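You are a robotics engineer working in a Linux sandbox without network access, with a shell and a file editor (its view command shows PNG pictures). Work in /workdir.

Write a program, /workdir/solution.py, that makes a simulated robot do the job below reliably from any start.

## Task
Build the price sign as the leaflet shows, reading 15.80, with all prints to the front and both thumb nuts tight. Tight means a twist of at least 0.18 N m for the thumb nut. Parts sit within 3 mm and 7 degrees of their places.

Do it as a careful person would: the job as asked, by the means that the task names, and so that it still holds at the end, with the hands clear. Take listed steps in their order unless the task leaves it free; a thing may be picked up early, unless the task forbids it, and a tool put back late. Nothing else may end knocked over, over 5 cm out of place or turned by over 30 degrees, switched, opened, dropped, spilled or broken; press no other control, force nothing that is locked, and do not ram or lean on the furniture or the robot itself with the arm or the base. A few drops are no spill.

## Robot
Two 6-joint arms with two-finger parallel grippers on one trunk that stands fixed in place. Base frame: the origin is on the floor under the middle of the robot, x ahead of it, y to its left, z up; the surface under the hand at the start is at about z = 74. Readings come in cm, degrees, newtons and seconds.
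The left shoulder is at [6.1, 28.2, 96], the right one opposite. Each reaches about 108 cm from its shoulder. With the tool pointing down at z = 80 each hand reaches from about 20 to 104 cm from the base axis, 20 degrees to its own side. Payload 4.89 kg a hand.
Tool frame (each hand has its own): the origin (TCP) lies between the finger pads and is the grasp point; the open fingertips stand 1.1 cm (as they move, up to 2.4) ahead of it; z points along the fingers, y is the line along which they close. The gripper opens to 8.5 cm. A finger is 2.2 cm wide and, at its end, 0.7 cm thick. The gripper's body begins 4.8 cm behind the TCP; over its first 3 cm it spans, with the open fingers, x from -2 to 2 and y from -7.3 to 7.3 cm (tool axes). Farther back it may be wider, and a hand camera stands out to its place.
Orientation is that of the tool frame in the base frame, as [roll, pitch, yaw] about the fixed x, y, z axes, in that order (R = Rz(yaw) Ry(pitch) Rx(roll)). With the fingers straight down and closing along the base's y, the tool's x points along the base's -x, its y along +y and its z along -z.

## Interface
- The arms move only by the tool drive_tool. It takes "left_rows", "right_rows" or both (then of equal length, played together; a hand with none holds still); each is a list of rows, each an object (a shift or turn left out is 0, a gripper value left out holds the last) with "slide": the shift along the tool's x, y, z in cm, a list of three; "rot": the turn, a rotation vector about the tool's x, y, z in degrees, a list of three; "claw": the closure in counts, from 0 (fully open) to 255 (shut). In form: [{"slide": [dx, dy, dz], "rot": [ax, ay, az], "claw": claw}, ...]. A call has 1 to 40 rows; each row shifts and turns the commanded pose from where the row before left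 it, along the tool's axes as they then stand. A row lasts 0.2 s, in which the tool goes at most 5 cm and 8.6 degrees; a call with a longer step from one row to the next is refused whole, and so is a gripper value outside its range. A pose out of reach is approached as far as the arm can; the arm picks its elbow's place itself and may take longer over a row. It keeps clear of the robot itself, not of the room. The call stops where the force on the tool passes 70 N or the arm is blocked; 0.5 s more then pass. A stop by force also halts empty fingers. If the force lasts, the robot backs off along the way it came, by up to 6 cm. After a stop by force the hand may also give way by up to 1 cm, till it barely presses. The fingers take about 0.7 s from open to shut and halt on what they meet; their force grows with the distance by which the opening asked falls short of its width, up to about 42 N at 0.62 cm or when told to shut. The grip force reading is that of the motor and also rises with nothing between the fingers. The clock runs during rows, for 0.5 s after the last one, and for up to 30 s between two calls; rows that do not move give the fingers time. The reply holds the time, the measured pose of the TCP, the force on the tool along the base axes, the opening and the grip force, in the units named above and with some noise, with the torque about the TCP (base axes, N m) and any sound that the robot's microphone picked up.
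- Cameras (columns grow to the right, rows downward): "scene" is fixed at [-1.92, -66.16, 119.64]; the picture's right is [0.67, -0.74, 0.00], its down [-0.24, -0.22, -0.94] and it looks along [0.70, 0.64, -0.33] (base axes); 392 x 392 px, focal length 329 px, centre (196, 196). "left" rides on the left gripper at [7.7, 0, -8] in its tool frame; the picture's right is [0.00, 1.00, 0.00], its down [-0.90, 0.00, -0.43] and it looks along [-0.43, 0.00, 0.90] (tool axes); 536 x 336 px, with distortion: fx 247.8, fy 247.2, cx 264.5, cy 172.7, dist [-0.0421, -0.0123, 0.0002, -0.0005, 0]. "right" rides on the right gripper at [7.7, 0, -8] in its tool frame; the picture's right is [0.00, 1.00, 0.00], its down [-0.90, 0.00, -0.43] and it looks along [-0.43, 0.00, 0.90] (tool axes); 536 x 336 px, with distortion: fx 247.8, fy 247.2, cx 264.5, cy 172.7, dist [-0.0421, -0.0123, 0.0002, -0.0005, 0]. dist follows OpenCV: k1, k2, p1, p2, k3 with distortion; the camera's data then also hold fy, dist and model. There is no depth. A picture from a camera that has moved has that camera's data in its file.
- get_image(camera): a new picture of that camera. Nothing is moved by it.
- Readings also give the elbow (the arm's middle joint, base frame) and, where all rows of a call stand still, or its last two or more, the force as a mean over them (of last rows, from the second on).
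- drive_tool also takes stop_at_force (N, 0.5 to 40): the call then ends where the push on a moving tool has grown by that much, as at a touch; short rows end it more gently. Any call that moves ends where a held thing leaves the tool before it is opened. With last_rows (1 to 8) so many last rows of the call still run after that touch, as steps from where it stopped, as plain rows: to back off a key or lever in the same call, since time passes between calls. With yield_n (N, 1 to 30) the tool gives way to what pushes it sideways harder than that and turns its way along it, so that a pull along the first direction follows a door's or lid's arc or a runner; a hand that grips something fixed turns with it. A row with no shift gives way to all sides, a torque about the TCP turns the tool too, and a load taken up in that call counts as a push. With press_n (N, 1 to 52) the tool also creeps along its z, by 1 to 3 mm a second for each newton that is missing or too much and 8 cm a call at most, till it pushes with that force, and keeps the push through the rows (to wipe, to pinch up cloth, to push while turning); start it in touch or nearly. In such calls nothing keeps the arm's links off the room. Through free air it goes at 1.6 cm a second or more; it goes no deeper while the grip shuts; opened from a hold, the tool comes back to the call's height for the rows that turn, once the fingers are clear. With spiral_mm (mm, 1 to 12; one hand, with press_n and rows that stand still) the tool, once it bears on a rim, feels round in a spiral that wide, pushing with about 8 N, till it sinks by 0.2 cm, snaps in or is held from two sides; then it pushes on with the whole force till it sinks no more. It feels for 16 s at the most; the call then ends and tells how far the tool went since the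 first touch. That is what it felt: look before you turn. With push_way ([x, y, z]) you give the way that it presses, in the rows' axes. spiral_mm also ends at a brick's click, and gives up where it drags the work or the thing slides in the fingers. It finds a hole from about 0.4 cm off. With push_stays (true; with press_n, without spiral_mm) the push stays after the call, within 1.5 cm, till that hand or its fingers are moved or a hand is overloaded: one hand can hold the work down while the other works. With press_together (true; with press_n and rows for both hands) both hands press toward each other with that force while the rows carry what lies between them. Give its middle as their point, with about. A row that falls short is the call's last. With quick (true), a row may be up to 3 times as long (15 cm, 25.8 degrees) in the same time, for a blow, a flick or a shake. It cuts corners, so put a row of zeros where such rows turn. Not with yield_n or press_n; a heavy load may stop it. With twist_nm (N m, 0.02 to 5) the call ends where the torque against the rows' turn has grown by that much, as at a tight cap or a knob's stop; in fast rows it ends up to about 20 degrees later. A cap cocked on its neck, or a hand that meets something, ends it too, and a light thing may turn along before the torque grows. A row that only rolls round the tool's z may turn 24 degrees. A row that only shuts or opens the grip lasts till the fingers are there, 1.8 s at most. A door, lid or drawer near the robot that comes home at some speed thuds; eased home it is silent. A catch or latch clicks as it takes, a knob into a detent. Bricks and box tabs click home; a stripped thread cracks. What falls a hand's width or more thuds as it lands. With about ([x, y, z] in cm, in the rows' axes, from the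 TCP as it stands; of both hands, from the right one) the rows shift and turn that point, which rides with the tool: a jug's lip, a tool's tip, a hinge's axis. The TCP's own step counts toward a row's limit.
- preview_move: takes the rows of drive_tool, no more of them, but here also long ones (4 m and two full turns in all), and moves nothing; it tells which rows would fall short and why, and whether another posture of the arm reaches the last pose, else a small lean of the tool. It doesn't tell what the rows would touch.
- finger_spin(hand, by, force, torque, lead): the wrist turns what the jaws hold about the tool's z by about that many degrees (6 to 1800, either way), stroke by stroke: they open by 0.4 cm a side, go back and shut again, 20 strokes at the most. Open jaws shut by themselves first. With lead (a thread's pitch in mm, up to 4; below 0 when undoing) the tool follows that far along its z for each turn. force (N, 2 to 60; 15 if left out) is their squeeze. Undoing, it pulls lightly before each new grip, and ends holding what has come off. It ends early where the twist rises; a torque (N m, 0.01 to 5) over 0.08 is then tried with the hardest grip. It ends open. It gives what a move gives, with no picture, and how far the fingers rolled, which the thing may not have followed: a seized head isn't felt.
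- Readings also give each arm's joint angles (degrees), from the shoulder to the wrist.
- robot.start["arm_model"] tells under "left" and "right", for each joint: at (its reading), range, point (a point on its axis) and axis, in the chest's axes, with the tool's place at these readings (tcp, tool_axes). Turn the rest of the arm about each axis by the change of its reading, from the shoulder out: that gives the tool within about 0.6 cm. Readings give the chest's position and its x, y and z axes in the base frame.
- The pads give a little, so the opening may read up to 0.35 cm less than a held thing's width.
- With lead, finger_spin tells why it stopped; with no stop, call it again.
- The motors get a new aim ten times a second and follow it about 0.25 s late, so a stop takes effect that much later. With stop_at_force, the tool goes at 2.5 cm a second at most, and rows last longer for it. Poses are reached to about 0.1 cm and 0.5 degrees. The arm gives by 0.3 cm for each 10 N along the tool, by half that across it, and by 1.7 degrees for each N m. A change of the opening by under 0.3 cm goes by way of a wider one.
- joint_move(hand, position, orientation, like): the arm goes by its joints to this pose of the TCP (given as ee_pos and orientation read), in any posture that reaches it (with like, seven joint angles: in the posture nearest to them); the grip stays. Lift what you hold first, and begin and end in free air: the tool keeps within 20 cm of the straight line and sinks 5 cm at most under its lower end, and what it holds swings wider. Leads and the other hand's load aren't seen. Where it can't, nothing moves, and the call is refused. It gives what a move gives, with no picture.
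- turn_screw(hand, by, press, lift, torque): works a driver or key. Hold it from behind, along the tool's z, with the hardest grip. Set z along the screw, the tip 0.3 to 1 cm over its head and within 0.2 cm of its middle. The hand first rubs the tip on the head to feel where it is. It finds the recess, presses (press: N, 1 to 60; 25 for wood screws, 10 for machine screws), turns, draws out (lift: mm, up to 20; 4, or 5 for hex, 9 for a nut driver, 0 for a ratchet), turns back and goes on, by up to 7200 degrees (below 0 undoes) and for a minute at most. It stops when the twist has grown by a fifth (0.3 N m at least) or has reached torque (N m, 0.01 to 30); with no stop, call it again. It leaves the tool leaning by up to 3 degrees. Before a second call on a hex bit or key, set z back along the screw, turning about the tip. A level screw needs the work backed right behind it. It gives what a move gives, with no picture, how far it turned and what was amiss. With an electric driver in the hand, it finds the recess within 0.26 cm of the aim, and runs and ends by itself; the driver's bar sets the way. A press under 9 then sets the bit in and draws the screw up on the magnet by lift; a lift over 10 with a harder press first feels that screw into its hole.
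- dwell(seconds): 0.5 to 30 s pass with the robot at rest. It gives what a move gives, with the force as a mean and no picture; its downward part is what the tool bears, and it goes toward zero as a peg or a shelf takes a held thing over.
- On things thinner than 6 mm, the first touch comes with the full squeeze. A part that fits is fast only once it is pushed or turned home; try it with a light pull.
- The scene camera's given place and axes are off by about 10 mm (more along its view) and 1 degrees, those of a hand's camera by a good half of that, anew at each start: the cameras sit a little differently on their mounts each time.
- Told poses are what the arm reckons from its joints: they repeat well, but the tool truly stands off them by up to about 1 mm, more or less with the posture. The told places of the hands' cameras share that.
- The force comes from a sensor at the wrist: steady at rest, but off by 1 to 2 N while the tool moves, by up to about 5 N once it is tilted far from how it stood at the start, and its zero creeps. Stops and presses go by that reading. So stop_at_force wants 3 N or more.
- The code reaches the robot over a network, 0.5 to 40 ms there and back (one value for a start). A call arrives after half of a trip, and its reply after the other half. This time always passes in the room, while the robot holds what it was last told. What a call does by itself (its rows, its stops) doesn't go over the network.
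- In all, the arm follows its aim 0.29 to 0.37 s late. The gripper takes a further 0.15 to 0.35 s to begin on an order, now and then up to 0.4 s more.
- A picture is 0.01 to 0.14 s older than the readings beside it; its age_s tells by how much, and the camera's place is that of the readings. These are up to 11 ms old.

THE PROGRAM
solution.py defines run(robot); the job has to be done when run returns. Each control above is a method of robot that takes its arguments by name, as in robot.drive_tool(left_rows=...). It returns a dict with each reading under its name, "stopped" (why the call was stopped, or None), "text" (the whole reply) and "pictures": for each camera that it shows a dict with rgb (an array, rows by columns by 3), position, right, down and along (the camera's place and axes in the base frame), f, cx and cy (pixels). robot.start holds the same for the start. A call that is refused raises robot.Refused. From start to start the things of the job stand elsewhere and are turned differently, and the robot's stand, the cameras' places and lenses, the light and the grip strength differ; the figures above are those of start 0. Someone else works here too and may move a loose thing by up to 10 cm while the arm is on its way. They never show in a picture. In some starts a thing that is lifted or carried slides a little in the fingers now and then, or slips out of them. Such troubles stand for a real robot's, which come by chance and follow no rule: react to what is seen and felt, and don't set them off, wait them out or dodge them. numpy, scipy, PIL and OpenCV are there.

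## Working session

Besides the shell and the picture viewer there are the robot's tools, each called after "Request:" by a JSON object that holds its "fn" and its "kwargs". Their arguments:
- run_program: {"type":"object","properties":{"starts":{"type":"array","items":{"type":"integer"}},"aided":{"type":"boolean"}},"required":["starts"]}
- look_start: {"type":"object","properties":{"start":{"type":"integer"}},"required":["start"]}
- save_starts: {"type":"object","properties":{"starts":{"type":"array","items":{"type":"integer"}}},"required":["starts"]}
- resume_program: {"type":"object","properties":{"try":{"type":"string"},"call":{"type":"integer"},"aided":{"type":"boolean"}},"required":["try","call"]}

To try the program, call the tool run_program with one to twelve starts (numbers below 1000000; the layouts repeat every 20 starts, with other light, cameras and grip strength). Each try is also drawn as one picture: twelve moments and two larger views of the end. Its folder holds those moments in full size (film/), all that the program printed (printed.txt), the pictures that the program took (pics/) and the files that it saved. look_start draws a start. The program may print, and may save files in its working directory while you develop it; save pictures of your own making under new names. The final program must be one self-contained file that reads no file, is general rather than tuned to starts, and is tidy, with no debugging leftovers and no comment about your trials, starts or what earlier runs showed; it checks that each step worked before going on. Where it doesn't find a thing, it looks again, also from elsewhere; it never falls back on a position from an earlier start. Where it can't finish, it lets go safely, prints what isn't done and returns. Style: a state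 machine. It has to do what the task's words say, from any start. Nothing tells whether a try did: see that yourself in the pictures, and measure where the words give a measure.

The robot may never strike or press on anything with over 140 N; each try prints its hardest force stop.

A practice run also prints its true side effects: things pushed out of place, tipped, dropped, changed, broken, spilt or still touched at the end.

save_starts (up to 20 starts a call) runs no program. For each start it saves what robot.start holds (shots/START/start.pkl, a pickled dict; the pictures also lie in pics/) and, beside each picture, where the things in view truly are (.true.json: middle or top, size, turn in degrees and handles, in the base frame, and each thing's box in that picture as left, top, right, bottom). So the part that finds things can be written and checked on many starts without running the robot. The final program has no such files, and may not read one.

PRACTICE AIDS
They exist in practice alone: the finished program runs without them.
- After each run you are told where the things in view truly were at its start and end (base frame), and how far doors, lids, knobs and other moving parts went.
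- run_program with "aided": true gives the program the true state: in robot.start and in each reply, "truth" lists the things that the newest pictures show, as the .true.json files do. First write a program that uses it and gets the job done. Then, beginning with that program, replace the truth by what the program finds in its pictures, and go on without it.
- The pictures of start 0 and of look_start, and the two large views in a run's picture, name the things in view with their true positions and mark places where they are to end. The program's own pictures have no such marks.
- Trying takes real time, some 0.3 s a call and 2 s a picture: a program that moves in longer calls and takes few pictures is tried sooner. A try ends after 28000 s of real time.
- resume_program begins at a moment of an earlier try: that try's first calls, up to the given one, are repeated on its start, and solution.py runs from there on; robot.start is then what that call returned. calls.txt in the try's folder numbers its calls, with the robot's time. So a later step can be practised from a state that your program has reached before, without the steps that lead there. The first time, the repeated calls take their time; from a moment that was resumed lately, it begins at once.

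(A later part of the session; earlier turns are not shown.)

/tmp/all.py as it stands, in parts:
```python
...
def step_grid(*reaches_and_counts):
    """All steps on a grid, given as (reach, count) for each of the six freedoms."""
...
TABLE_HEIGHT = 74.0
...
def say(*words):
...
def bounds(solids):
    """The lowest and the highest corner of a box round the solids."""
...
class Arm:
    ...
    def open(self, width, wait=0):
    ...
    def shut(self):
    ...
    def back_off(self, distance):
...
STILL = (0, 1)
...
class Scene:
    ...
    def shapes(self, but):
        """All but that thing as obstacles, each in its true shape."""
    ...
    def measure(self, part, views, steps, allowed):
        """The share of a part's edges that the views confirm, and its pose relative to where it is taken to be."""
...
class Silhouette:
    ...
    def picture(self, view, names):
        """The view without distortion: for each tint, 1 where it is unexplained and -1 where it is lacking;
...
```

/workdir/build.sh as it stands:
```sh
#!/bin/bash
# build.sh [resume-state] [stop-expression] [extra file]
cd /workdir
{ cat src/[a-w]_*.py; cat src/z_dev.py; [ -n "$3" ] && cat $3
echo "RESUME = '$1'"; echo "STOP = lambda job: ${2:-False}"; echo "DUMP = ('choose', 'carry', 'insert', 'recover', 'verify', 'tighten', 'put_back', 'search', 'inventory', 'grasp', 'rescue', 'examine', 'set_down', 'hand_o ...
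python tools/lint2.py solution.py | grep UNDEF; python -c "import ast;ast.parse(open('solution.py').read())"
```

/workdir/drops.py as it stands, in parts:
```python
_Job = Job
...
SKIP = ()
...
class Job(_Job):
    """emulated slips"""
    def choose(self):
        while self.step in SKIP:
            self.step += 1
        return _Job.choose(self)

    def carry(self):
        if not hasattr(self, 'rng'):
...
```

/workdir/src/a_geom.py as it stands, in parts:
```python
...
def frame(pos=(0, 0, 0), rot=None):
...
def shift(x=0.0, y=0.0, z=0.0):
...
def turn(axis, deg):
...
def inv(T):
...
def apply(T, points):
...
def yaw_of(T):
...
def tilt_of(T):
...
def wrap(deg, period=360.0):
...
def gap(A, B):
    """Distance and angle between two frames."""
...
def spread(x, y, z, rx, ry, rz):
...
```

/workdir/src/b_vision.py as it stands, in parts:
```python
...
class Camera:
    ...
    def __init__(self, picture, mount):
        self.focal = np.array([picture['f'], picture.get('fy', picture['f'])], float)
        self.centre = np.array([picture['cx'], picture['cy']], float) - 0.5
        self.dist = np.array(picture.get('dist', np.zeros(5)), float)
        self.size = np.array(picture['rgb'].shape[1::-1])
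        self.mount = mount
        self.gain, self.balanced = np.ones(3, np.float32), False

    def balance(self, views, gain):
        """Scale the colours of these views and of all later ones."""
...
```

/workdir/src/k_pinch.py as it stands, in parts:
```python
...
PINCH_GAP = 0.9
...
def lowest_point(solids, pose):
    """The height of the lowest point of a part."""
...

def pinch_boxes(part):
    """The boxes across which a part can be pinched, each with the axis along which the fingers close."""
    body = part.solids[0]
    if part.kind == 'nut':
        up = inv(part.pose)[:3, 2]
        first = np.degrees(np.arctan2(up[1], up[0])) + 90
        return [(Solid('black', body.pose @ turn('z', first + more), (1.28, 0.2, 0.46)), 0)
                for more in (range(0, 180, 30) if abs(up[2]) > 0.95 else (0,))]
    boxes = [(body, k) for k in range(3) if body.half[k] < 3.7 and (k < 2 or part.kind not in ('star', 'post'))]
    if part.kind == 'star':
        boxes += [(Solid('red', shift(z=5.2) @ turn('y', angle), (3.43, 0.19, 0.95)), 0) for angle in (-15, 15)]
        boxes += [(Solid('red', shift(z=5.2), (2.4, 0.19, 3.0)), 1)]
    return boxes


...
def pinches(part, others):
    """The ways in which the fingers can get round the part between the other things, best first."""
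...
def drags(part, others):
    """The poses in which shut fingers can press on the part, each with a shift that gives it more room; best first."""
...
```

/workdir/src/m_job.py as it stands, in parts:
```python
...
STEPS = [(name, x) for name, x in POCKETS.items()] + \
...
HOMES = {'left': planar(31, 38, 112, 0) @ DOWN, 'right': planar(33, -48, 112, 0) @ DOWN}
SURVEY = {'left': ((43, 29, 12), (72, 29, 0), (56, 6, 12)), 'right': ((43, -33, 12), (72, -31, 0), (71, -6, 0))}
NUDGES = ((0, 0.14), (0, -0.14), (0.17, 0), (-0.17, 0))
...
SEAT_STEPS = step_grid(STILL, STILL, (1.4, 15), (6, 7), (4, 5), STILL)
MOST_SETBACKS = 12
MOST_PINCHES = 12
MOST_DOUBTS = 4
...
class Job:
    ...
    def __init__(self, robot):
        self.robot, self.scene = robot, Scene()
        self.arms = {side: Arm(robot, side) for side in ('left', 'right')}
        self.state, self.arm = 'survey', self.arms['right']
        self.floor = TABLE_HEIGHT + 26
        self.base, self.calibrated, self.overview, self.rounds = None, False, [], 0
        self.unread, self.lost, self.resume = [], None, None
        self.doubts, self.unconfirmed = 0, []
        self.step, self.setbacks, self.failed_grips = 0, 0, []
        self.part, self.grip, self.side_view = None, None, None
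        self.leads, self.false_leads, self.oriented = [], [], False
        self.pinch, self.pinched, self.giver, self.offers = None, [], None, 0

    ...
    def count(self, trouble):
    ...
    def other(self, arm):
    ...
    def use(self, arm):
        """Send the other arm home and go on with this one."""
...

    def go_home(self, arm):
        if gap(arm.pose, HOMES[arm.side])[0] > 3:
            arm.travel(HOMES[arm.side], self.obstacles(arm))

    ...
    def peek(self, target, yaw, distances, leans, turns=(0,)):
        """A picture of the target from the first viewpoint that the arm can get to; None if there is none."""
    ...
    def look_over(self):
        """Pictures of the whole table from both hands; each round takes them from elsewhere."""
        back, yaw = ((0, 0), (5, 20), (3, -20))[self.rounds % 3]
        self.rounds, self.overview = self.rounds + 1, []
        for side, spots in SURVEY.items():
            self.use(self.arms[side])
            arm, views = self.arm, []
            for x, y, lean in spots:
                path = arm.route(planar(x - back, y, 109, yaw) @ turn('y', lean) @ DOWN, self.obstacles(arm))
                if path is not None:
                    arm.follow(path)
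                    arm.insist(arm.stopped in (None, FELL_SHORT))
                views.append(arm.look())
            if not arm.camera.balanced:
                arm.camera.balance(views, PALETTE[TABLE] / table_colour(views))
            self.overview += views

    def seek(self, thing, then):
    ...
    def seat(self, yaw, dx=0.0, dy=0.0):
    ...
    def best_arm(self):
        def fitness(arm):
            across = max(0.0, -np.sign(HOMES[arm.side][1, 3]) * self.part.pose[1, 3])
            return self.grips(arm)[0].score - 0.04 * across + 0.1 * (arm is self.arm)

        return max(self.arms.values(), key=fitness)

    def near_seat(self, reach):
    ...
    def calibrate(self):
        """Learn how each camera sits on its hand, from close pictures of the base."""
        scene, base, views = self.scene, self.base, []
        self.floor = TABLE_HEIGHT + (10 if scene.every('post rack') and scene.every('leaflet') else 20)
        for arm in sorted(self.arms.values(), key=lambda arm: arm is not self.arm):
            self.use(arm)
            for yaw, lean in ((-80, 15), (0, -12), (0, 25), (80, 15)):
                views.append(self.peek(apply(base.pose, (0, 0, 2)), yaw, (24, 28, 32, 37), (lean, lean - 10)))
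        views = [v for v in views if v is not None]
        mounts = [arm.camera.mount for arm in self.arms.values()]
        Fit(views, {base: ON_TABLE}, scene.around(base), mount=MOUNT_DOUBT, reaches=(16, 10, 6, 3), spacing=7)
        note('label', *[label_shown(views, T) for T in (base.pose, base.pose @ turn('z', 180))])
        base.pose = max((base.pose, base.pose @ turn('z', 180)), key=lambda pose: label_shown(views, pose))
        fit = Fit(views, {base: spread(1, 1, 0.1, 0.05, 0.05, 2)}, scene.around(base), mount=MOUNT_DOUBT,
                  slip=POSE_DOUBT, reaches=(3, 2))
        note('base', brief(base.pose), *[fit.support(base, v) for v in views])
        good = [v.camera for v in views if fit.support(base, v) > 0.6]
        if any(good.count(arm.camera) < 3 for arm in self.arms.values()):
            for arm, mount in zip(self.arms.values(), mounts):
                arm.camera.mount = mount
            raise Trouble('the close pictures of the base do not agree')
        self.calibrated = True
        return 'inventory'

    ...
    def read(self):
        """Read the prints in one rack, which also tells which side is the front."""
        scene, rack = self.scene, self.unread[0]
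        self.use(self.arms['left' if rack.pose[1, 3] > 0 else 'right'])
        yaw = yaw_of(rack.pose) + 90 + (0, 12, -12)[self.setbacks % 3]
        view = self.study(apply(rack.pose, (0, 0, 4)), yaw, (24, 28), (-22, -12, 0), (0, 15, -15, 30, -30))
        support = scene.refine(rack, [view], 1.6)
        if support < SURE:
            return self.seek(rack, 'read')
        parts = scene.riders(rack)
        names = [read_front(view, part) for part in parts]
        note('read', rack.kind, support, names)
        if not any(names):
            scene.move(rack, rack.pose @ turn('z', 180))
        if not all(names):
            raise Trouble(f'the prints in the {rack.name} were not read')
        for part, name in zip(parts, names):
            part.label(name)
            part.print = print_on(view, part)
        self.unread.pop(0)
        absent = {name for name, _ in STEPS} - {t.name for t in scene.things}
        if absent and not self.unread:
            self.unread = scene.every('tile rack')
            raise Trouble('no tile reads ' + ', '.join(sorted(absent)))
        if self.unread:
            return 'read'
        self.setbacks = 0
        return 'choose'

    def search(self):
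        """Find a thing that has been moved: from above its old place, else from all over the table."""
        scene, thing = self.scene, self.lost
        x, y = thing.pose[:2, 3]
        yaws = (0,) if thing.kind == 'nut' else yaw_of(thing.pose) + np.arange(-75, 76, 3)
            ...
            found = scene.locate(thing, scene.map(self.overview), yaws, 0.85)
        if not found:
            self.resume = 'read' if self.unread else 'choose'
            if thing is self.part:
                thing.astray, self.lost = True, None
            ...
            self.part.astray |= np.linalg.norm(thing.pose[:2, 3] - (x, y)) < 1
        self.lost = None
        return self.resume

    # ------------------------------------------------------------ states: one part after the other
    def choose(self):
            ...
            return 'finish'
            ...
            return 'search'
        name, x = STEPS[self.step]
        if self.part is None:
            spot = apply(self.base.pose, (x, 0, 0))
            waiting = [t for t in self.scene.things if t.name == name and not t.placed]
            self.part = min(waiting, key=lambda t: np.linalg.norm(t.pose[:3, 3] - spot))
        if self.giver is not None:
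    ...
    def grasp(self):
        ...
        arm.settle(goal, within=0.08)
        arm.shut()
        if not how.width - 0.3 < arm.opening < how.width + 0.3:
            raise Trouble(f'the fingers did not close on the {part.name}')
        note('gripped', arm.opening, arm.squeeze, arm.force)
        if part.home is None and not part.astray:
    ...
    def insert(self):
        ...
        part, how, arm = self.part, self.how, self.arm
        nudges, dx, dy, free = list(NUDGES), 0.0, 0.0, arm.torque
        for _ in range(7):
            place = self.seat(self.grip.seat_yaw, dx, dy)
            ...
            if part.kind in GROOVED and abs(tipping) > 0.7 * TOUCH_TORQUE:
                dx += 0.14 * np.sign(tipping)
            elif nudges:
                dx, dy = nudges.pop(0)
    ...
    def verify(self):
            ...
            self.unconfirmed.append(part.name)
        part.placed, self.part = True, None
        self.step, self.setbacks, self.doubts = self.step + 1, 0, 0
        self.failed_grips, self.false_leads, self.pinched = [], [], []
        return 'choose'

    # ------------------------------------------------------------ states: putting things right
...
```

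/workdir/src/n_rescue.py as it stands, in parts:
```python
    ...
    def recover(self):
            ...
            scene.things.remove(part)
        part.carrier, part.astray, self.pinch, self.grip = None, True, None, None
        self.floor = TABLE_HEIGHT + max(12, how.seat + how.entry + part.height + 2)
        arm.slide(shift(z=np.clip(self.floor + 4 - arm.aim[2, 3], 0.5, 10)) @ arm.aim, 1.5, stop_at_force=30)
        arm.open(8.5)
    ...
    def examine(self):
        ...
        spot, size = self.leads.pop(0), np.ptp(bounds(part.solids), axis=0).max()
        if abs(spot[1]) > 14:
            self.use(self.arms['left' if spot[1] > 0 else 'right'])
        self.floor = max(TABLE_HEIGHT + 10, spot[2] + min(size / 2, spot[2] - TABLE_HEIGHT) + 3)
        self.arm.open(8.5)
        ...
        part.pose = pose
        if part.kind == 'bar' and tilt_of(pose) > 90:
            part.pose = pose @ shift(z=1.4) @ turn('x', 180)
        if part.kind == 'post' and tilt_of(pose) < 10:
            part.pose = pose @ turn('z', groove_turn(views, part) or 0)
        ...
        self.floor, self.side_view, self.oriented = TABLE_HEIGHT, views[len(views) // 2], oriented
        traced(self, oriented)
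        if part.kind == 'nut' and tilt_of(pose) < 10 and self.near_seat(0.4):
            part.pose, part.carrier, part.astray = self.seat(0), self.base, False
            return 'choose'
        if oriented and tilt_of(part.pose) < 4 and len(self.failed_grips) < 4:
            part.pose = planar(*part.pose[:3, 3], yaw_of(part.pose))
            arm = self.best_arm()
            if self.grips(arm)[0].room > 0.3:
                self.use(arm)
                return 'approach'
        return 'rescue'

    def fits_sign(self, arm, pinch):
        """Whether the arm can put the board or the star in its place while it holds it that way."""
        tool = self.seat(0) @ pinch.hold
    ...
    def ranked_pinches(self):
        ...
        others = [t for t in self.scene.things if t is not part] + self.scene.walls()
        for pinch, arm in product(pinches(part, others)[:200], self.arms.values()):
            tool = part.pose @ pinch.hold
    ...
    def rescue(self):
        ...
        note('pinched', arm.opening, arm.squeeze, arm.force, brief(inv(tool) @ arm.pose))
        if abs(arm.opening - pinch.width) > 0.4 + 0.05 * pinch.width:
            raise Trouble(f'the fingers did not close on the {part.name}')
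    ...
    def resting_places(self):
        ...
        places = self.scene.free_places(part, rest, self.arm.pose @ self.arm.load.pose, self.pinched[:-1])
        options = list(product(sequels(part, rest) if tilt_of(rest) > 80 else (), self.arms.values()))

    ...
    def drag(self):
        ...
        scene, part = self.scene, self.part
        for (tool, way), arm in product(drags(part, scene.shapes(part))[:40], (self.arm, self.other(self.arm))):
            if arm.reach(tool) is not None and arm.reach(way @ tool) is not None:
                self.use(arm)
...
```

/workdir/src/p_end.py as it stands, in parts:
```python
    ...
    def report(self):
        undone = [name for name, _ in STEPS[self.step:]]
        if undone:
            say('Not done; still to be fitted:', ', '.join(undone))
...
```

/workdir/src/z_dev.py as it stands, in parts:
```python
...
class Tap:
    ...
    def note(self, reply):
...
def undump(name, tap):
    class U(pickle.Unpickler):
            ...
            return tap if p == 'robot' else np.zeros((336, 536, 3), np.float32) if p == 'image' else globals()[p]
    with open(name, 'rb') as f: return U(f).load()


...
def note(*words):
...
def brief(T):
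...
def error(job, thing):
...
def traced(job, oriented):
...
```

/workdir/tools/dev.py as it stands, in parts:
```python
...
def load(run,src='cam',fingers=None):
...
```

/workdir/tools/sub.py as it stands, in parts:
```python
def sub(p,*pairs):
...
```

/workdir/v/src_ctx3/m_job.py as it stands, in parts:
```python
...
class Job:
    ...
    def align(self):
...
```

```bash
cd /workdir && cp -r src v/src_038 && cat tools/sub.py && cat src/e_arm.py
```

```text
def sub(p,*pairs):
    p='/workdir/'+p; s=open(p).read()
    for a,b in zip(pairs[::2],pairs[1::2]):
        assert a in s,(p,a); s=s.replace(a,b)
    open(p,'w').write(s)
def cut(p,a,b,new):
    p='/workdir/'+p; s=open(p).read(); i=s.index(a); j=len(s) if b is None else s.index(b,i)
    open(p,'w').write(s[:i]+new+s[j:])


# ---------------------------------------------------------------- arms

ROOM = 1.5
SAG = 2.0
SENSOR_LEVER = 0.14
TOUCH_TORQUE = 0.12
SWING_ORDERS = ((0.5, 0.5, 0.5, 0.5, 0.5, 0.5), (0.6, 0, 0, 0, 0, 0), (0, 1, 1, 1, 1, 1))
FELL_SHORT = 'it fell short'


class Trouble(Exception):
    """A step did not go as planned."""


def say(*words):
    print(*words, flush=True)


class Chain:
    """The joints of one arm."""

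    def __init__(self, model, chest):
        self.used = [k for k, axis in enumerate(model['axis']) if any(axis)]
        self.rest, self.range = (np.array(model[key], float)[self.used] for key in ('at', 'range'))
        self.points = apply(chest, np.array(model['point'])[self.used])
        self.axes = np.array(model['axis'], float)[self.used] @ chest[:3, :3].T
        self.axes /= np.linalg.norm(self.axes, axis=1, keepdims=True)
        self.tool = chest @ frame(model['tcp'], Rotation.from_matrix(np.array(model['tool_axes']).T).as_matrix())
        self.range[:, 0] += 3
        self.range[:, 1] -= 3
        self.range[2, 0] += 9

    def forward(self, joints):
        turns = Rotation.from_rotvec(self.axes * np.radians(joints - self.rest)[:, None]).as_matrix()
        R, t = np.eye(3), np.zeros(3)
        points, axes = np.empty((6, 3)), np.empty((6, 3))
        for k in range(6):
            points[k], axes[k] = R @ self.points[k] + t, R @ self.axes[k]
            R = R @ turns[k]
            t = points[k] - R @ self.points[k]
        return frame(t, R) @ self.tool, points, axes

    def solve(self, goal, joints):
        """The joints next to the given ones that reach the goal, and their places; None if there are none."""
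        for _ in range(25):
            T, points, axes = self.forward(joints)
            error = np.r_[goal[:3, 3] - T[:3, 3], 20 * cv2.Rodrigues(goal[:3, :3] @ T[:3, :3].T)[0].ravel()]
            if np.abs(error).max() < 0.05:
                inside = (joints > self.range[:, 0]).all() and (joints < self.range[:, 1]).all()
                return (joints, points) if inside else None
            J = np.r_[np.cross(axes, T[:3, 3] - points).T, 20 * axes.T]
            step = np.degrees(np.linalg.solve(J.T @ J + 0.5 * np.eye(6), J.T @ error))
            joints = joints + step * min(1.0, 25 / np.abs(step).max())
        return None


def hand_balls(opening):
    """The hand, its camera and its wrist as balls (x, y, z, radius) in the tool frame."""
    tip, y = finger_tip(opening), opening / 2
    half = [(x, y + 0.35, tip - z, 0.38) for x in (-0.75, 0.75) for z in (0.38, 1.2, 2.1, 3.0)]
    half += [(0, y + 0.6, tip - z, 0.85) for z in (1.6, 2.8)]
    half += [(x, y + 1.1, tip - 4.4, 1.1) for x in (-1, 1)]
    half += [(0, min(y + 2.8, 5.8), tip - 5.8, 1.6), (0, 5.2, -7.8, 2.0), (0, 2.8, -6.9, 2.0)]
    balls = half + [(x, -y, z, r) for x, y, z, r in half]
    balls += [(0, 0, -z, 4.1) for z in (11.7, 14.5, 17.5, 20.5)]
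    return np.array(balls + [(0, 0, -6.9, 2.0), (8.1, 0, -9.0, 2.4), (5, 0, -11, 1.6)])


def bounds(solids):
    """The lowest and the highest corner of a box round the solids."""
    signs = np.array([(x, y, z) for x in (-1, 1) for y in (-1, 1) for z in (-1, 1)])
    corners = np.vstack([apply(s.pose, signs * s.half) for s in solids])
    return corners.min(0), corners.max(0)


def body_balls(body, sag=0.0):
    """A body as small balls, lengthened downward by sag."""
    low, high = bounds(body.solids)
    low[2] -= sag
    grid = np.meshgrid(*(np.linspace(a + 0.15, b - 0.15, max(2, int((b - a) / 1.2) + 1)) for a, b in zip(low, high)))
    points = apply(body.pose, np.stack(grid, -1).reshape(-1, 3))
    return np.c_[points, np.full(len(points), 0.15)]


class Obstacles:
    """Boxes to keep clear of, and the table."""

    def __init__(self, bodies, floor):
        boxes = [(b.pose @ b.solids[0].pose, *bounds([s.moved(inv(b.solids[0].pose)) for s in b.solids]))
                 for b in bodies]
        frames = np.array([inv(T @ frame((low + high) / 2)) for T, low, high in boxes]).reshape(-1, 4, 4)
        self.turns, self.shifts = frames[:, :3, :3].transpose(0, 2, 1), frames[:, None, :3, 3]
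        self.halves = np.array([(high - low) / 2 for _, low, high in boxes]).reshape(-1, 1, 3)
        self.floor = floor

    def distances(self, points):
        outside = np.abs(points.reshape(-1, 3) @ self.turns + self.shifts) - self.halves
        distance = np.linalg.norm(np.maximum(outside, 0), axis=2) + np.minimum(outside.max(2), 0)
        return distance.min(0, initial=99.0).reshape(points.shape[:-1])

    def clearance(self, balls):
        return (self.distances(balls[:, :3]) - balls[:, 3]).min()

    def clearances(self, poses, balls):
        """The least distance of the balls from the boxes and the floor, for each of the poses."""
        points = balls[:, :3] @ poses[:, :3, :3].transpose(0, 2, 1) + poses[:, None, :3, 3]
        return (np.minimum(self.distances(points), points[..., 2] - self.floor) - balls[:, 3]).min(1)

    def height(self, balls, cruise):
        return (balls[:, 2] - balls[:, 3]).min() - max(self.floor, TABLE_HEIGHT + cruise)


def pieces(bodies):
    """Each solid of the bodies as a body of its own."""
    return [Body([s], body.pose) for body in bodies for s in body.solids]


def between(A, B, count):
    """count poses from A to B, without A."""
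    spin = Rotation.from_matrix(A[:3, :3].T @ B[:3, :3]).as_rotvec()
    return [frame(A[:3, 3] + (B[:3, 3] - A[:3, 3]) * k / count,
                  A[:3, :3] @ Rotation.from_rotvec(spin * k / count).as_matrix()) for k in range(1, count + 1)]


def line(A, B, stride=3.5, swing=8.0):
    distance, angle = gap(A, B)
    return between(A, B, max(1, int(np.ceil(max(distance / stride, angle / swing) - 1e-6))))


def rows_through(start, poses):
    """The rows through the poses, and where they end. Rows count in hundredths; each makes up for the one before."""
    rows = []
    for T in poses:
        step = frame_step(inv(start) @ T)
        slide, rot = step[:3].round(2), np.degrees(step[3:]).round(2)
        rows.append({'slide': slide.tolist(), 'rot': rot.tolist()})
        start = start @ step_frame(np.r_[slide, np.radians(rot)])
    return rows, start


def heading(T):
    """The turn of a hand about the vertical; 0 has its camera toward the robot."""
    return float(np.degrees(np.arctan2(-T[0, 1], T[1, 1])))


def sweep(A, B, about):
    """Poses from A to B on a straight line, turning by the given angle about the vertical."""
    lean = frame(rot=(turn('z', -about) @ B)[:3, :3], pos=B[:3, 3])
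    distance, angle = gap(A, lean)
    count = max(1, int(np.ceil(max(distance / 3.5, (angle + abs(about)) / 8.0))))
    return [frame(T[:3, 3], turn('z', about * (k + 1) / count)[:3, :3] @ T[:3, :3])
            for k, T in enumerate(between(A, lean, count))]


class Arm:
    """One arm with its hand and camera."""

    def __init__(self, robot, side):
        self.robot, self.side = robot, side
        start = robot.start
        self.chain = Chain(start['arm_model'][side], frame(start['chest position'], np.array(start['chest axes']).T))
        self.read(start)
        self.aim = self.pose
        self.load, self.held_width = None, 0.0
        picture = robot.get_image(camera=side)['pictures'][side]
        axes = Rotation.from_matrix(np.column_stack([picture[k] for k in ('right', 'down', 'along')])).as_matrix()
        self.camera = Camera(picture, inv(self.pose) @ frame(picture['position'], axes))

    def read(self, reply):
        def value(name):
            return np.array(reply[f'{self.side}_{name}'], float)

        self.pose = frame(value('ee_pos'), Rotation.from_euler('xyz', value('orientation'), degrees=True).as_matrix())
        self.opening, self.force = float(value('opening')), value('ft_force')
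        self.squeeze, self.text = float(value('gripper_force')), reply['text']  # dev
        self.torque = value('torque') + np.cross(SENSOR_LEVER * self.pose[:3, 2], self.force)
        self.joints = value('joint angles')[self.chain.used]
        self.stopped = reply['stopped']

    def look(self):
        rgb = self.robot.get_image(camera=self.side)['pictures'][self.side]['rgb']
        masks = finger_solids(self.opening)
        if self.load is not None:
            masks += [Solid('unknown', self.load.pose @ s.pose, s.half + 0.1, s.is_round) for s in self.load.solids]
        return View(self.camera, rgb, self.pose, masks)

    def drive(self, rows, **options):
        self.read(self.robot.drive_tool(**{f'{self.side}_rows': rows}, **options))
        if self.stopped:
            self.aim = self.pose
        if self.lost_load:
            raise Trouble('the part slipped out of the fingers')

    @property
    def lost_load(self):
        return self.load is not None and self.opening < self.held_width / 2

    def follow(self, path, **options):
        """Go through the poses, one a row. False if something stopped the arm."""
        for first in range(0, len(path), 40):
            rows, self.aim = rows_through(self.aim, path[first:first + 40])
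            self.drive(rows, **options)
            if self.stopped:
                return False
            distance, angle = gap(self.aim, self.pose)
            if distance > 1.0 or angle > 3.0:
                self.aim, self.stopped = self.pose, FELL_SHORT
                return False
        return True

    def slide(self, goal, stride=3.5, **options):
        return self.follow(line(self.aim, goal, stride), **options)

    def feel(self, goal, force=6.0, stride=0.1):
        """Creep to the goal. False if the hand met something on the way."""
        return self.slide(goal, stride, stop_at_force=force)

    def probe(self, goal):
        """Creep to the goal by short calls. A touch at one end of a long part turns it in the fingers with hardly
        any force, but shows in the torque at the wrist. False if the part met something."""
        free = self.torque
        return all(self.feel(T) and abs((self.torque - free) @ self.pose[:3, 1]) < TOUCH_TORQUE
                   for T in line(self.aim, goal, 0.3))

    def rise(self, height, stride=1.5):
        """Go straight up, also from a touch."""
        self.insist(self.slide(shift(z=height) @ self.aim, stride, stop_at_force=30))

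    def settle(self, goal, point=(0, 0, 0), within=0.03):
        """Work against the joints' friction till the point (tool frame) is at its goal, seen from above."""
        for attempt in range(8):
            miss = apply(goal, point) - apply(self.pose, point)
            spin = Rotation.from_matrix(goal[:3, :3] @ self.pose[:3, :3].T).as_rotvec()
            square = np.degrees(np.abs(spin)).max() < 0.25 + 0.03 * attempt
            if square and np.hypot(*miss[:2]) < within * (1 + 0.1 * attempt) and abs(miss[2]) < 0.12:
                break
            gain = 1.0 if np.linalg.norm(miss) > 0.15 else 0.7
            centre = frame(apply(self.aim, point))
            nudge = step_frame(np.r_[gain * miss, (0.0 if square else gain) * spin])
            self.insist(self.slide(centre @ nudge @ inv(centre) @ self.aim, 1.0))

    def open(self, width, wait=0):
        self.drive([{'claw': int(np.clip(round((8.53 - width) / 0.0334), 0, 255))}] + [{}] * wait)

    def shut(self):
        self.drive([{'claw': 255}])

    def balls(self, T, joint_places, opening=None, load=None):
        balls = hand_balls(self.opening if opening is None else opening)
        if load is not None:
            balls = np.vstack([balls, load])
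        elbow, wrist, cross = joint_places[2:5]
        links = [(*(wrist + (elbow - wrist) * k / 5), 5.0 if k < 5 else 7.5) for k in range(6)]
        links += [(*p, 4.8) for p in (cross, (cross + wrist) / 2, apply(T, (0, 0, -24.2)))]
        return np.vstack([np.c_[apply(T, balls[:, :3]), balls[:, 3]], links])

    def reach(self, goal):
        """The joints and their places at the goal; None if it is out of reach."""
        joints = self.joints.copy()
        bearing = np.degrees(np.arctan2(*(goal[:2, 3] - self.chain.points[0, :2])[::-1]))
        pan = bearing * self.chain.axes[0, 2]
        roll = wrap(pan - heading(goal) * self.chain.axes[0, 2])
        joints[[0, 1, 2, 3, 4, 5]] = pan, 15, 90, 105, 90, np.clip(roll, -150, 150)
        for extra in (0, -360, 360):
            found = self.chain.solve(goal, joints + [0, 0, 0, 0, 0, extra])
            if found is not None or abs(roll) < 130:
                break
        return found

    def room(self, path, obstacles, joints, enough=-99.0, opening=None, cruise=0.0):
        """The least clearance along the path, and the joints at its end; (-99, None) if it can't be followed.
        With an opening, it is that of an empty hand."""
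        load = None if self.load is None or opening is not None else body_balls(self.load, SAG)
        least = 99.0
        for T in path:
            found = self.chain.solve(T, joints)
            if found is None and gap(T, self.aim)[0] < 4:
                found = self.joints, self.chain.forward(self.joints)[1]
            if found is None:
                return -99.0, None
            joints = found[0]
            balls = self.balls(T, found[1], opening, load)
            least = min(least, obstacles.clearance(balls), obstacles.height(balls, cruise) + 1.0)
            if least < enough:
                break
        return least, joints

    def can_pinch(self, tool, opening, obstacles, room):
        """Whether the open hand has that much room to go in to the pose, and can rise from there."""
        there = self.reach(tool)
        return there is not None and self.reach(shift(z=6) @ tool) is not None and \
            self.room([tool, tool @ shift(z=-6)], obstacles, there[0], opening=opening)[0] > room

    def can_follow(self, path):
        """Whether the robot finds the path in reach and clear of its own body."""
        poses = [path[k] for k in np.unique(np.linspace(0, len(path) - 1, 40).round().astype(int))]
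        return 'short' not in self.robot.preview_move(**{f'{self.side}_rows': rows_through(self.aim, poses)[0]})['text']

    def route(self, goal, obstacles, then=()):
        """A free path to the goal, from which the arm can go on through the poses in then; None if there is none."""
        paths = chain(islice(self.arches(goal, obstacles), 3), islice(self.swings(goal, obstacles), 3))
        return next((path for path in paths if self.can_follow(path + list(then))), None)

    def arches(self, goal, obstacles):
        """The free paths to the goal that go up, across (round things, if need be) and down."""
        there = self.reach(goal)
        if there is None or max(lean_of(self.aim), lean_of(goal)) > 78:
            return
        start = self.aim
        about = wrap(heading(goal) - heading(start))
        wanted = ((there[0][0] - self.joints[0]) - (there[0][5] - self.joints[5])) * self.chain.axes[0, 2]
        about += 360 * round((wanted - about) / 360)
        first = min(ROOM, self.room([start], obstacles, self.joints)[0] - 0.15)
        last = min(ROOM, self.room([goal], obstacles, there[0])[0] - 0.15)
        if last < 0:
            return
        span = goal[:2, 3] - start[:2, 3]
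        aside = np.array([-span[1], span[0]]) / max(np.linalg.norm(span), 1e-6)
        lowest = min(start[2, 3], goal[2, 3])
        cruise = 0 if np.linalg.norm(span) < 2 else 9 if self.load is None else 2.5
        options = [(rise, cap, bow) for rise in (0, 3, 6, 9, 12, 16, 20, 25, 31) for cap in (99, 9, 3)
                   for bow in (0, -7, 7, -14, 14) if cap == 99 or cap < rise]
        for rise, cap, bow in sorted(options, key=lambda o: o[0] + 1.5 * abs(o[2]) + 6 * (o[1] < 99)):
            high, over = (shift(z=np.clip(lowest + rise - T[2, 3], 0, cap)) @ T for T in (start, goal))
            across = sweep(high, over, about)
            if bow or cap < 99:
                half = (len(across) + 1) // 2
                middle = shift(*(aside * bow), max(0, lowest + rise - across[half - 1][2, 3])) @ across[half - 1]
                part = about * half / len(across)
                across = sweep(high, middle, part) + sweep(middle, over, about - part)
            legs = [(line(start, high), first, 0), (across, ROOM, cruise), (line(over, goal), last, 0)]
            joints, path, previous = self.joints, [], start
            for leg, enough, height in legs:
                fine = [T for A, B in zip([previous] + leg, leg) for T in line(A, B, 1.8, 8.5)]
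                least, joints = self.room(fine, obstacles, joints, enough, cruise=height)
                if joints is None or least < enough:
                    break
                if max(gap(previous, leg[-1])) > 1e-3:
                    path += leg + [leg[-1]]
                previous = leg[-1]
            else:
                yield path or [goal]

    def posture(self, goal):
        """The joints for a pose in which the tool may point any way; None if there are none."""
        pan = np.degrees(np.arctan2(*(goal[:2, 3] - self.chain.points[0, :2])[::-1])) * self.chain.axes[0, 2]
        tries = (self.chain.solve(goal, np.array([pan, 15, 95, bend, 90, roll]))
                 for bend in (110, 30, 190) for roll in (0, -90, 90, -160, 160))
        return next((found[0] for found in tries if found is not None and abs(found[0][4] - 90) < 55), None)

    def swings(self, goal, obstacles):
        """For a hand that leans far: the free paths by evenly turning joints to the goal, or to above it and down."""
        here = self.chain.solve(self.aim, self.joints)
        if here is None or max(lean_of(self.aim), lean_of(goal)) < 35:
            return
        enough = min(ROOM, self.room([self.aim], obstacles, self.joints)[0] - 0.15)
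        for rise, shares in product((0, 10, 22), SWING_ORDERS):
            there = self.posture(shift(z=rise) @ goal)
            if there is not None:
                via = here[0] + (there - here[0]) * shares
                turns = [joints for A, B in ((here[0], via), (via, there))
                         for joints in np.linspace(A, B, int(np.abs(B - A).sum() / 8) + 2)[1:]]
                poses = [self.chain.forward(joints)[0] for joints in turns] + [goal]
                path = [T for A, B in zip([self.aim] + poses, poses) for T in line(A, B)]
                if self.room(path, obstacles, self.joints, enough)[0] >= enough:
                    yield path

    def back_off(self, distance):
        self.insist(self.slide(self.aim @ shift(z=-distance), 1.0, stop_at_force=30))

    def travel(self, goal, obstacles):
        path = self.route(goal, obstacles)
        if path is None:
            raise Trouble(f'the {self.side} arm has no free way to {np.round(goal[:3, 3], 1)}')
        self.insist(self.follow(path) or gap(self.pose, goal)[0] < 2.5)

    def insist(self, arrived):
        if not arrived:
            raise Trouble(f'the {self.side} arm was stopped: {self.stopped}')

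    def facing(self, target, yaw, distance, lean=0.0, above=8.0):
        """The tool pose from which the camera sees the target at that distance, a little above the picture's middle."""
        R = turn('z', yaw) @ turn('y', lean) @ DOWN
        ray = np.array([0, -np.sin(np.radians(above)), np.cos(np.radians(above))])
        return frame(np.asarray(target) - apply(R @ self.camera.mount, ray * distance), R[:3, :3])
```

```bash
cd /workdir && head -22 src/a_geom.py && cat src/p_end.py | head -5; grep -n "def tilt_of" -A3 src/a_geom.py; cat > /tmp/e.py <<'E'
exec(open('/workdir/tools/sub.py').read())
sub('src/b_vision.py',
"""        self.gain, self.balanced = np.ones(3, np.float32), False
""","""        self.gain, self.balanced = np.ones(3, np.float32), False
        self.dazzled = np.median(picture['rgb']) > 235
""")
sub('src/m_job.py',
"""        self.state, self.arm = 'survey', self.arms['right']
""","""        self.seeing = [arm for arm in self.arms.values() if not arm.camera.dazzled] or list(self.arms.values())
        self.state, self.arm = 'survey', self.other(self.seeing[0])
""",
"""        self.unread, self.lost, self.resume = [], None, None
        self.doubts, self.unconfirmed = 0, []
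        self.step, self.setbacks, self.failed_grips = 0, 0, []
""","""        self.unread, self.lost, self.resume, self.refound = [], None, None, None
        self.fitted, self.unconfirmed, self.shaken = {}, [], False
        self.setbacks, self.doubts, self.failed_grips = 0, 0, []
""",
"""    @property
    def how(self):
""","""    @property
    def step(self):
        \"\"\"The number of the first step that is not done.\"\"\"
        return min(set(range(len(STEPS) + 1)) - set(self.fitted))

    @property
    def how(self):
""",
"""    def go_home(self, arm):
""","""    def use_nearest(self, y):
        \"\"\"Go on with the arm on that side of the table, unless its camera is dazzled.\"\"\"
        self.use(max(self.seeing, key=lambda arm: y * HOMES[arm.side][1, 3]))

    def go_home(self, arm):
""",
"""        for side, spots in SURVEY.items():
            self.use(self.arms[side])
            arm, views = self.arm, []
            for x, y, lean in spots:
""","""        for side, spots in SURVEY.items():
            self.use_nearest(HOMES[side][1, 3])
            arm, views = self.arm, []
            for x, y, lean in spots:
                y *= 1.0 if arm.side == side else 0.6
""",
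"""        return max(self.arms.values(), key=fitness)
""","""        return max(self.seeing, key=fitness)
""",
"""        for arm in sorted(self.arms.values(), key=lambda arm: arm is not self.arm):
            self.use(arm)
            for yaw""","""        for arm in sorted(self.seeing, key=lambda arm: arm is not self.arm):
            self.use(arm)
            for yaw""",
"""        if any(good.count(arm.camera) < 3 for arm in self.arms.values()):
""","""        if any(good.count(arm.camera) < 3 for arm in self.seeing):
""",
"""        self.use(self.arms['left' if rack.pose[1, 3] > 0 else 'right'])
""","""        self.use_nearest(rack.pose[1, 3])
""",
"""        self.lost = None
        return self.resume
""","""        self.lost, self.refound = None, thing
        return self.resume
""",
"""        name, x = STEPS[self.step]
        if self.part is None:
""","""        name, x = STEPS[self.step]
        if self.part is None and self.shaken:
            return 'inspect'
        if self.part is None:
""",
"""        if not found:
            return self.seek(self.base, 'carry')
""","""        if not found and self.refound is not self.base:
            return self.seek(self.base, 'carry')
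""",
"""        nudges, dx, dy, free = list(NUDGES), 0.0, 0.0, arm.torque
""","""        nudges, dx, dy, stride, free = list(NUDGES), 0.0, 0.0, 0.0, arm.torque
""",
"""                dx += 0.14 * np.sign(tipping)
""","""                stride = -stride / 2 if stride * tipping < 0 else stride or 0.14 * np.sign(tipping)
                dx += stride
""",
"""        arm.shut()
        if not how.width - 0.3 < arm.opening""","""        arm.shut()
        if self.feels_rolled(how.width):
            return 'take_up'
        if not how.width - 0.3 < arm.opening""",
"""        part.placed, self.part = True, None
        self.step, self.setbacks, self.doubts = self.step + 1, 0, 0
        self.failed_grips, self.false_leads, self.pinched = [], [], []
        return 'choose'
""","""        self.fitted[self.step], part.placed, self.part = part, True, None
        self.setbacks, self.doubts, self.refound = 0, 0, None
        self.failed_grips, self.false_leads, self.pinched = [], [], []
        return 'choose'

    def inspect(self):
        \"\"\"After a fall, see whether it has knocked a fitted part askew; such a part is fitted anew.\"\"\"
        scene, yaw, self.shaken = self.scene, wrap(yaw_of(self.base.pose) + 90, 180), False
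        views = [self.peek(apply(self.base.pose, (0, 0, 6)), yaw + more, (28, 32, 37), (-22, -10), (0, 15, -15))
                 for more in (-25, 25)]
        views = [v for v in views if v is not None]
        scene.align(views, self.base)
        for step, part in list(self.fitted.items()) if len(views) > 1 else ():
            share, miss = scene.measure(part, views, ASKEW_STEPS, spread(0.3, 0.1, 0.3, 2, 4, 1))
            note('inspect', part.name, share, brief(miss), error(self, part))
            if share < 0.2 or (share > 0.35 and gap(miss, np.eye(4))[1] > 6.5):
                say(f'inspect: the {part.name} is askew')
                part.pose, part.placed, part.astray = part.pose @ miss, False, True
                del self.fitted[step]
        return 'choose'
""",
"""MOST_SETBACKS = 12
""","""ASKEW_STEPS = step_grid((0.3, 3), STILL, (0.6, 5), (4, 3), (21, 15), STILL)
MOST_SETBACKS = 12
""")
sub('src/n_rescue.py',
"""        part.carrier, part.astray, self.pinch, self.grip = None, True, None, None
""","""        part.carrier, part.astray, self.pinch, self.grip = None, True, None, None
        self.shaken = part.kind in ('tile', 'post')
""",
"""        if abs(spot[1]) > 14:
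            self.use(self.arms['left' if spot[1] > 0 else 'right'])
""","""        if abs(spot[1]) > 14:
            self.use_nearest(spot[1])
""",
"""        if part.kind == 'bar' and tilt_of(pose) > 90:
            part.pose = pose @ shift(z=1.4) @ turn('x', 180)
""","""        if part.kind == 'bar':
            part.pose = rolled(part, 90 * (abs(pose[2, 1]) > abs(pose[2, 2])))
""",
"""        traced(self, oriented)
        if part.kind == 'nut' and tilt_of(pose) < 10 and self.near_seat(0.4):
            part.pose, part.carrier, part.astray = self.seat(0), self.base, False
            return 'choose'
        if oriented and tilt_of""","""        traced(self, oriented)
        return 'take_up'

    def take_up(self):
        \"\"\"Go on in the usual way if the part stands upright with room for the hand; else it has to be pinched.\"\"\"
        part = self.part
        if part.kind == 'nut' and tilt_of(part.pose) < 10 and self.near_seat(0.4):
            part.pose, part.carrier, part.astray = self.seat(0), self.base, False
            return 'choose'
        if self.oriented and tilt_of""",
"""    def fits_sign(self, arm, pinch):
""","""    def feels_rolled(self, width):
        \"\"\"The bar looks much the same on its side as on its foot. If the fingers, shut on what should have that
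        width, tell that it lies the other way, let it go and correct its pose.\"\"\"
        part, arm = self.part, self.arm
        if part.kind != 'bar' or not part.astray or abs(arm.opening - (1.4 if width > 1.6 else 1.8)) > 0.18:
            return False
        self.count('the bar lies another way than it looks')
        across = arm.pose[:3, 1]
        part.pose = frame((arm.pose[:3, 3] - part.middle) @ across * across) @ rolled(part, 90 * (arm.opening < 1.6))
        arm.open(arm.opening + PINCH_GAP)
        arm.back_off(6.0)
        return self.setbacks <= MOST_SETBACKS

    def fits_sign(self, arm, pinch):
""",
"""product(pinches(part, others)[:200], self.arms.values())""","""product(pinches(part, others)[:200], self.seeing)""",
"""        if abs(arm.opening - pinch.width) > 0.4""","""        if self.feels_rolled(pinch.width):
            return 'take_up'
        if abs(arm.opening - pinch.width) > 0.4""",
"""if tilt_of(rest) > 80 else (), self.arms.values()))""","""if tilt_of(rest) > 80 else (), self.seeing))""",
"""        for (tool, way), arm in product(drags(part, scene.shapes(part))[:40], (self.arm, self.other(self.arm))):
""","""        arms = sorted(self.seeing, key=lambda arm: arm is not self.arm)
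        for (tool, way), arm in product(drags(part, scene.shapes(part))[:40], arms):
""",
"""        undone = [name for name, _ in STEPS[self.step:]]
""","""        undone = [name for step, (name, _) in enumerate(STEPS) if step not in self.fitted]
""")
sub('src/k_pinch.py',
"""def pinch_boxes(part):
""","""def rolled(part, roll):
    \"\"\"The pose of a part with that roll about its length, set on the table if that is near.\"\"\"
    middle, now = frame(np.mean(bounds(part.solids), 0)), np.degrees(np.arctan2(*part.pose[2, 1:3]))
    pose = part.pose @ middle @ turn('x', roll - now) @ inv(middle)
    height = lowest_point(part.solids, pose) - TABLE_HEIGHT
    return shift(z=-height * (height < 0.5)) @ pose


def pinch_boxes(part):
""")
sub('src/z_dev.py',
"""    with open(name, 'rb') as f: return U(f).load()
""","""    with open(name, 'rb') as f: job = U(f).load()
    if 'fitted' not in job.__dict__:
        n = job.__dict__.pop('step'); job.fitted, job.shaken, job.refound, job.seeing = {}, bool(job.part and job.part.astray), None, list(job.arms.values())
        for k, (name, x) in enumerate(STEPS[:n]):
            job.fitted[k] = min([t for t in job.scene.things if t.name == name and t.placed], key=lambda t: np.linalg.norm(t.pose[:3, 3] - apply(job.base.pose, (x, 0, 0))))
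    return job
""")
sub('drops.py',"""    def choose(self):
        while self.step in SKIP:
            self.step += 1
        return _Job.choose(self)

""","")
E
python /tmp/e.py && sed -n '/def finish/,$p' src/n_rescue.py src/p_end.py | head -5; grep -n "self.step\b" src/*.py | head -30
```

```text
from copy import copy
from functools import cached_property
from itertools import chain, islice, product

import cv2
import numpy as np
from scipy.spatial.transform import Rotation


# ---------------------------------------------------------------- frames (cm, degrees)

def frame(pos=(0, 0, 0), rot=None):
    T = np.eye(4)
    T[:3, 3] = pos
    if rot is not None:
        T[:3, :3] = rot
    return T


def shift(x=0.0, y=0.0, z=0.0):
    return frame((x, y, z))


    # ------------------------------------------------------------ states: ending

    def give_up(self):
        """Set down what a hand still holds, and let go."""
60:def tilt_of(T):
61-    return float(np.degrees(np.arccos(np.clip(T[2, 2], -1, 1))))
62-
63-
src/m_job.py:192:        return self.base.pose @ planar(STEPS[self.step][1] + dx, dy, self.how.seat, yaw)
src/m_job.py:218:        spot = self.seat(self.grip.seat_yaw, -dx if STEPS[self.step][1] > 0 else dx, dy)
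src/m_job.py:244:        seat_yaws = {'post': (180 * (STEPS[self.step][1] > 0),), 'bar': (0, 180), 'rail': (0, 180), 'nut': (0, 180)}
src/m_job.py:386:        if self.step == len(STEPS):
src/m_job.py:390:        name, x = STEPS[self.step]
src/m_job.py:578:        self.fitted[self.step], part.placed, self.part = part, True, None
src/p_end.py:22:        undone = [name for name, _ in STEPS[self.step:]]Traceback (most recent call last):
  File "/tmp/e.py", line 118, in <module>
    sub('src/n_rescue.py',
    ~~~^^^^^^^^^^^^^^^^^^^
    """        part.carrier, part.astray, self.pinch, self.grip = None, True, None, None
    ^^^^^^^^^^^^^^^^^^^^^^^^^^^^^^^^^^^^^^^^^^^^^^^^^^^^^^^^^^^^^^^^^^^^^^^^^^^^^^^^^^^^
    ...<53 lines>...
    ""","""        undone = [name for step, (name, _) in enumerate(STEPS) if step not in self.fitted]
    ^^^^^^^^^^^^^^^^^^^^^^^^^^^^^^^^^^^^^^^^^^^^^^^^^^^^^^^^^^^^^^^^^^^^^^^^^^^^^^^^^^^^^^^^^^^^^^^^^
    """)
    ^^^^
  File "<string>", line 4, in sub
AssertionError: ('/workdir/src/n_rescue.py', '        undone = [name for name, _ in STEPS[self.step:]]\n')
```

```bash
cd /workdir && python - <<'E'
s=open('/tmp/e.py').read()
i=s.index("sub('src/b_vision.py'"); j=s.index("sub('src/n_rescue.py'")
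s=s[:i]+s[j:]
s=s.replace('''arms):
""",
"""        undone =''','''arms):
""")
sub('src/p_end.py',
"""        undone =''')
s+='''
sub('src/m_job.py',
"""        self.fitted, self.unconfirmed, self.shaken = {}, [], False
""","""        self.fitted, self.unconfirmed, self.shaken, self.refits = {}, [], False, 0
""",
"""        if self.part is None and self.shaken:
""","""        if self.part is None and self.shaken and self.refits < MOST_REFITS:
""",
"""                part.pose, part.placed, part.astray = part.pose @ miss, False, True
""","""                part.pose, part.placed, part.astray, self.refits = part.pose @ miss, False, True, self.refits + 1
""",
"""MOST_OFFERS = 5
""","""MOST_OFFERS = 5
MOST_REFITS = 5
""")
sub('src/z_dev.py',"job.fitted, job.shaken,","job.refits = 0; job.fitted, job.shaken,")
'''
exec(s)
E
./build.sh 038_start221/state_verify_358.pkl "job.step==9" && sed -n '/def take_up/,/def fits_sign/p' src/n_rescue.py
```

```text
    def take_up(self):
        """Go on in the usual way if the part stands upright with room for the hand; else it has to be pinched."""
        part = self.part
        if part.kind == 'nut' and tilt_of(part.pose) < 10 and self.near_seat(0.4):
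            part.pose, part.carrier, part.astray = self.seat(0), self.base, False
            return 'choose'
        if self.oriented and tilt_of(part.pose) < 4 and len(self.failed_grips) < 4:
            part.pose = planar(*part.pose[:3, 3], yaw_of(part.pose))
            arm = self.best_arm()
            if self.grips(arm)[0].room > 0.3:
                self.use(arm)
                return 'approach'
        return 'rescue'

    def feels_rolled(self, width):
        """The bar looks much the same on its side as on its foot. If the fingers, shut on what should have that
        width, tell that it lies the other way, let it go and correct its pose."""
        part, arm = self.part, self.arm
        if part.kind != 'bar' or not part.astray or abs(arm.opening - (1.4 if width > 1.6 else 1.8)) > 0.18:
            return False
        self.count('the bar lies another way than it looks')
        across = arm.pose[:3, 1]
        part.pose = frame((arm.pose[:3, 3] - part.middle) @ across * across) @ rolled(part, 90 * (arm.opening < 1.6))
        arm.open(arm.opening + PINCH_GAP)
        arm.back_off(6.0)
        return self.setbacks <= MOST_SETBACKS

    def fits_sign(self, arm, pinch):
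```

```bash
cd /workdir && ./build.sh 038_start221/state_verify_358.pkl "job.__dict__.update(shaken=True) if job.robot.calls==358 else job.step==9"; ls runs/038_start214 | grep -E "recover|examine" | sort -t_ -k3 -n | head -12 | tr '\n' ' '; grep -n DROP runs/038_start214/notes.txt
```

```text
state_recover_153.pkl state_examine_161.pkl state_recover_213.pkl state_examine_221.pkl state_examine_253.pkl state_recover_333.pkl state_examine_341.pkl state_examine_369.pkl state_examine_399.pkl state_recover_517.pkl state_examine_525.pkl state_recover_546.pkl 73:    DROP .
115:    DROP 8
182:    DROP unit
282:    DROP bar
```

Request:
{"fn": "resume_program", "kwargs": {"try": "038_start221", "call": 358, "aided": true}}

```text
start 221: the program ran to its end; ended at 1137 s after 385 calls; force stops 0; side effects: none; picture: runs/044_start221/film.png
truly, at the start (base frame, cm): sign base middle [64.1, -3.5, 76.2], turned -92.0 degrees; number one tile middle [45.8, 21.0, 78.3], turned -106.0 degrees; number five tile middle [64.2, 25.4, 78.3], turned -106.0 degrees; decimal point tile middle [44.0, 14.6, 78.3], turned -106.0 degrees; number eight tile middle [69.5, 44.5, 78.3], turned -106.0 degrees; number zero tile middle [47.6, 27.3, 78.3], turned -106.0 degrees; unit tile middle [67.8, 38.1, 78.3], turned -106.0 degrees; grooved post middle [54.9, -35.1, 84.0], turned -79.0 degrees; grooved post middle [56.3, -42.0, 84.0], turned 101.0 degrees; middle bar middle [49.5, -3.8, 74.7], turned 104.0 degrees; name board middle [69.7, -34.5, 78.4], turned -99.0 degrees; top rail middle [77.2, 6.2, 75.3], turned 111.0 degrees; offer star middle [80.4, 32.4, 79.2], turned -60.0 degrees; thumb nut middle [50.8, -21.9, 74.8], turned -37.0 degrees; thumb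 nut middle [60.8, -26.9, 74.8], turned -116.0 degrees; number six tile middle [49.4, 33.7, 78.3], turned -106.0 degrees
truly, at the end (base frame, cm): sign base middle [64.1, -3.5, 76.2], turned -92.0 degrees; number one tile middle [64.5, 6.3, 79.1], turned -92.0 degrees; number five tile middle [64.4, 2.3, 79.1], turned -92.0 degrees; decimal point tile middle [64.2, -0.9, 79.1], turned -92.0 degrees; number eight tile middle [64.1, -4.1, 79.1], turned -92.0 degrees; number zero tile middle [63.9, -8.3, 79.1], turned -92.0 degrees; unit tile middle [63.8, -12.7, 79.1], turned -92.0 degrees; grooved post middle [64.7, 9.7, 84.8], turned -92.0 degrees; grooved post middle [63.6, -16.8, 84.8], turned 88.0 degrees; middle bar middle [64.2, -3.5, 83.5], turned 88.0 degrees; name board middle [69.7, -34.5, 78.4], turned -99.0 degrees; top rail middle [77.2, 6.2, 75.3], turned 111.0 degrees; offer star middle [80.4, 32.4, 79.2], turned -60.0 degrees; thumb nut middle [50.8, -21.9, 74.8], turned -37.0 degrees; thumb nut middle [60.8, -26.9, 74.8], turned -116.0 degrees; near tile holder middle [46.7, 24.1, 75.0], turned -106.0 degrees
inspect: the 1 is askew
inspect: the . is askew
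TRACED 386 1 at [64.5  5.5 79.5] tilt 19 True err [-0.03  0.02 -0.11] tilt 20
TRACED 419 1 at [ 41.1 -33.   77.5] tilt 0 True err [-0.05  0.04  0.  ] tilt 0
inspect: the 5 is askew
TRACED 468 5 at [64.2  1.6 79.5] tilt 15 True err [ 0.09 -0.12 -0.1 ] tilt 15
TRACED 496 5 at [ 41.2 -33.1  77.5] tilt 0 True err [-0.09  0.04  0.02] tilt 0
TRACED 554 . at [64.1 -0.9 79. ] tilt 3 True err [ 0.12 -0.01  0.06] tilt 0
Not done; still to be fitted: board, rail, nut, nut, star
step 9 calls 743 pictures 73 real 465 own 25 clock 1137.2
```

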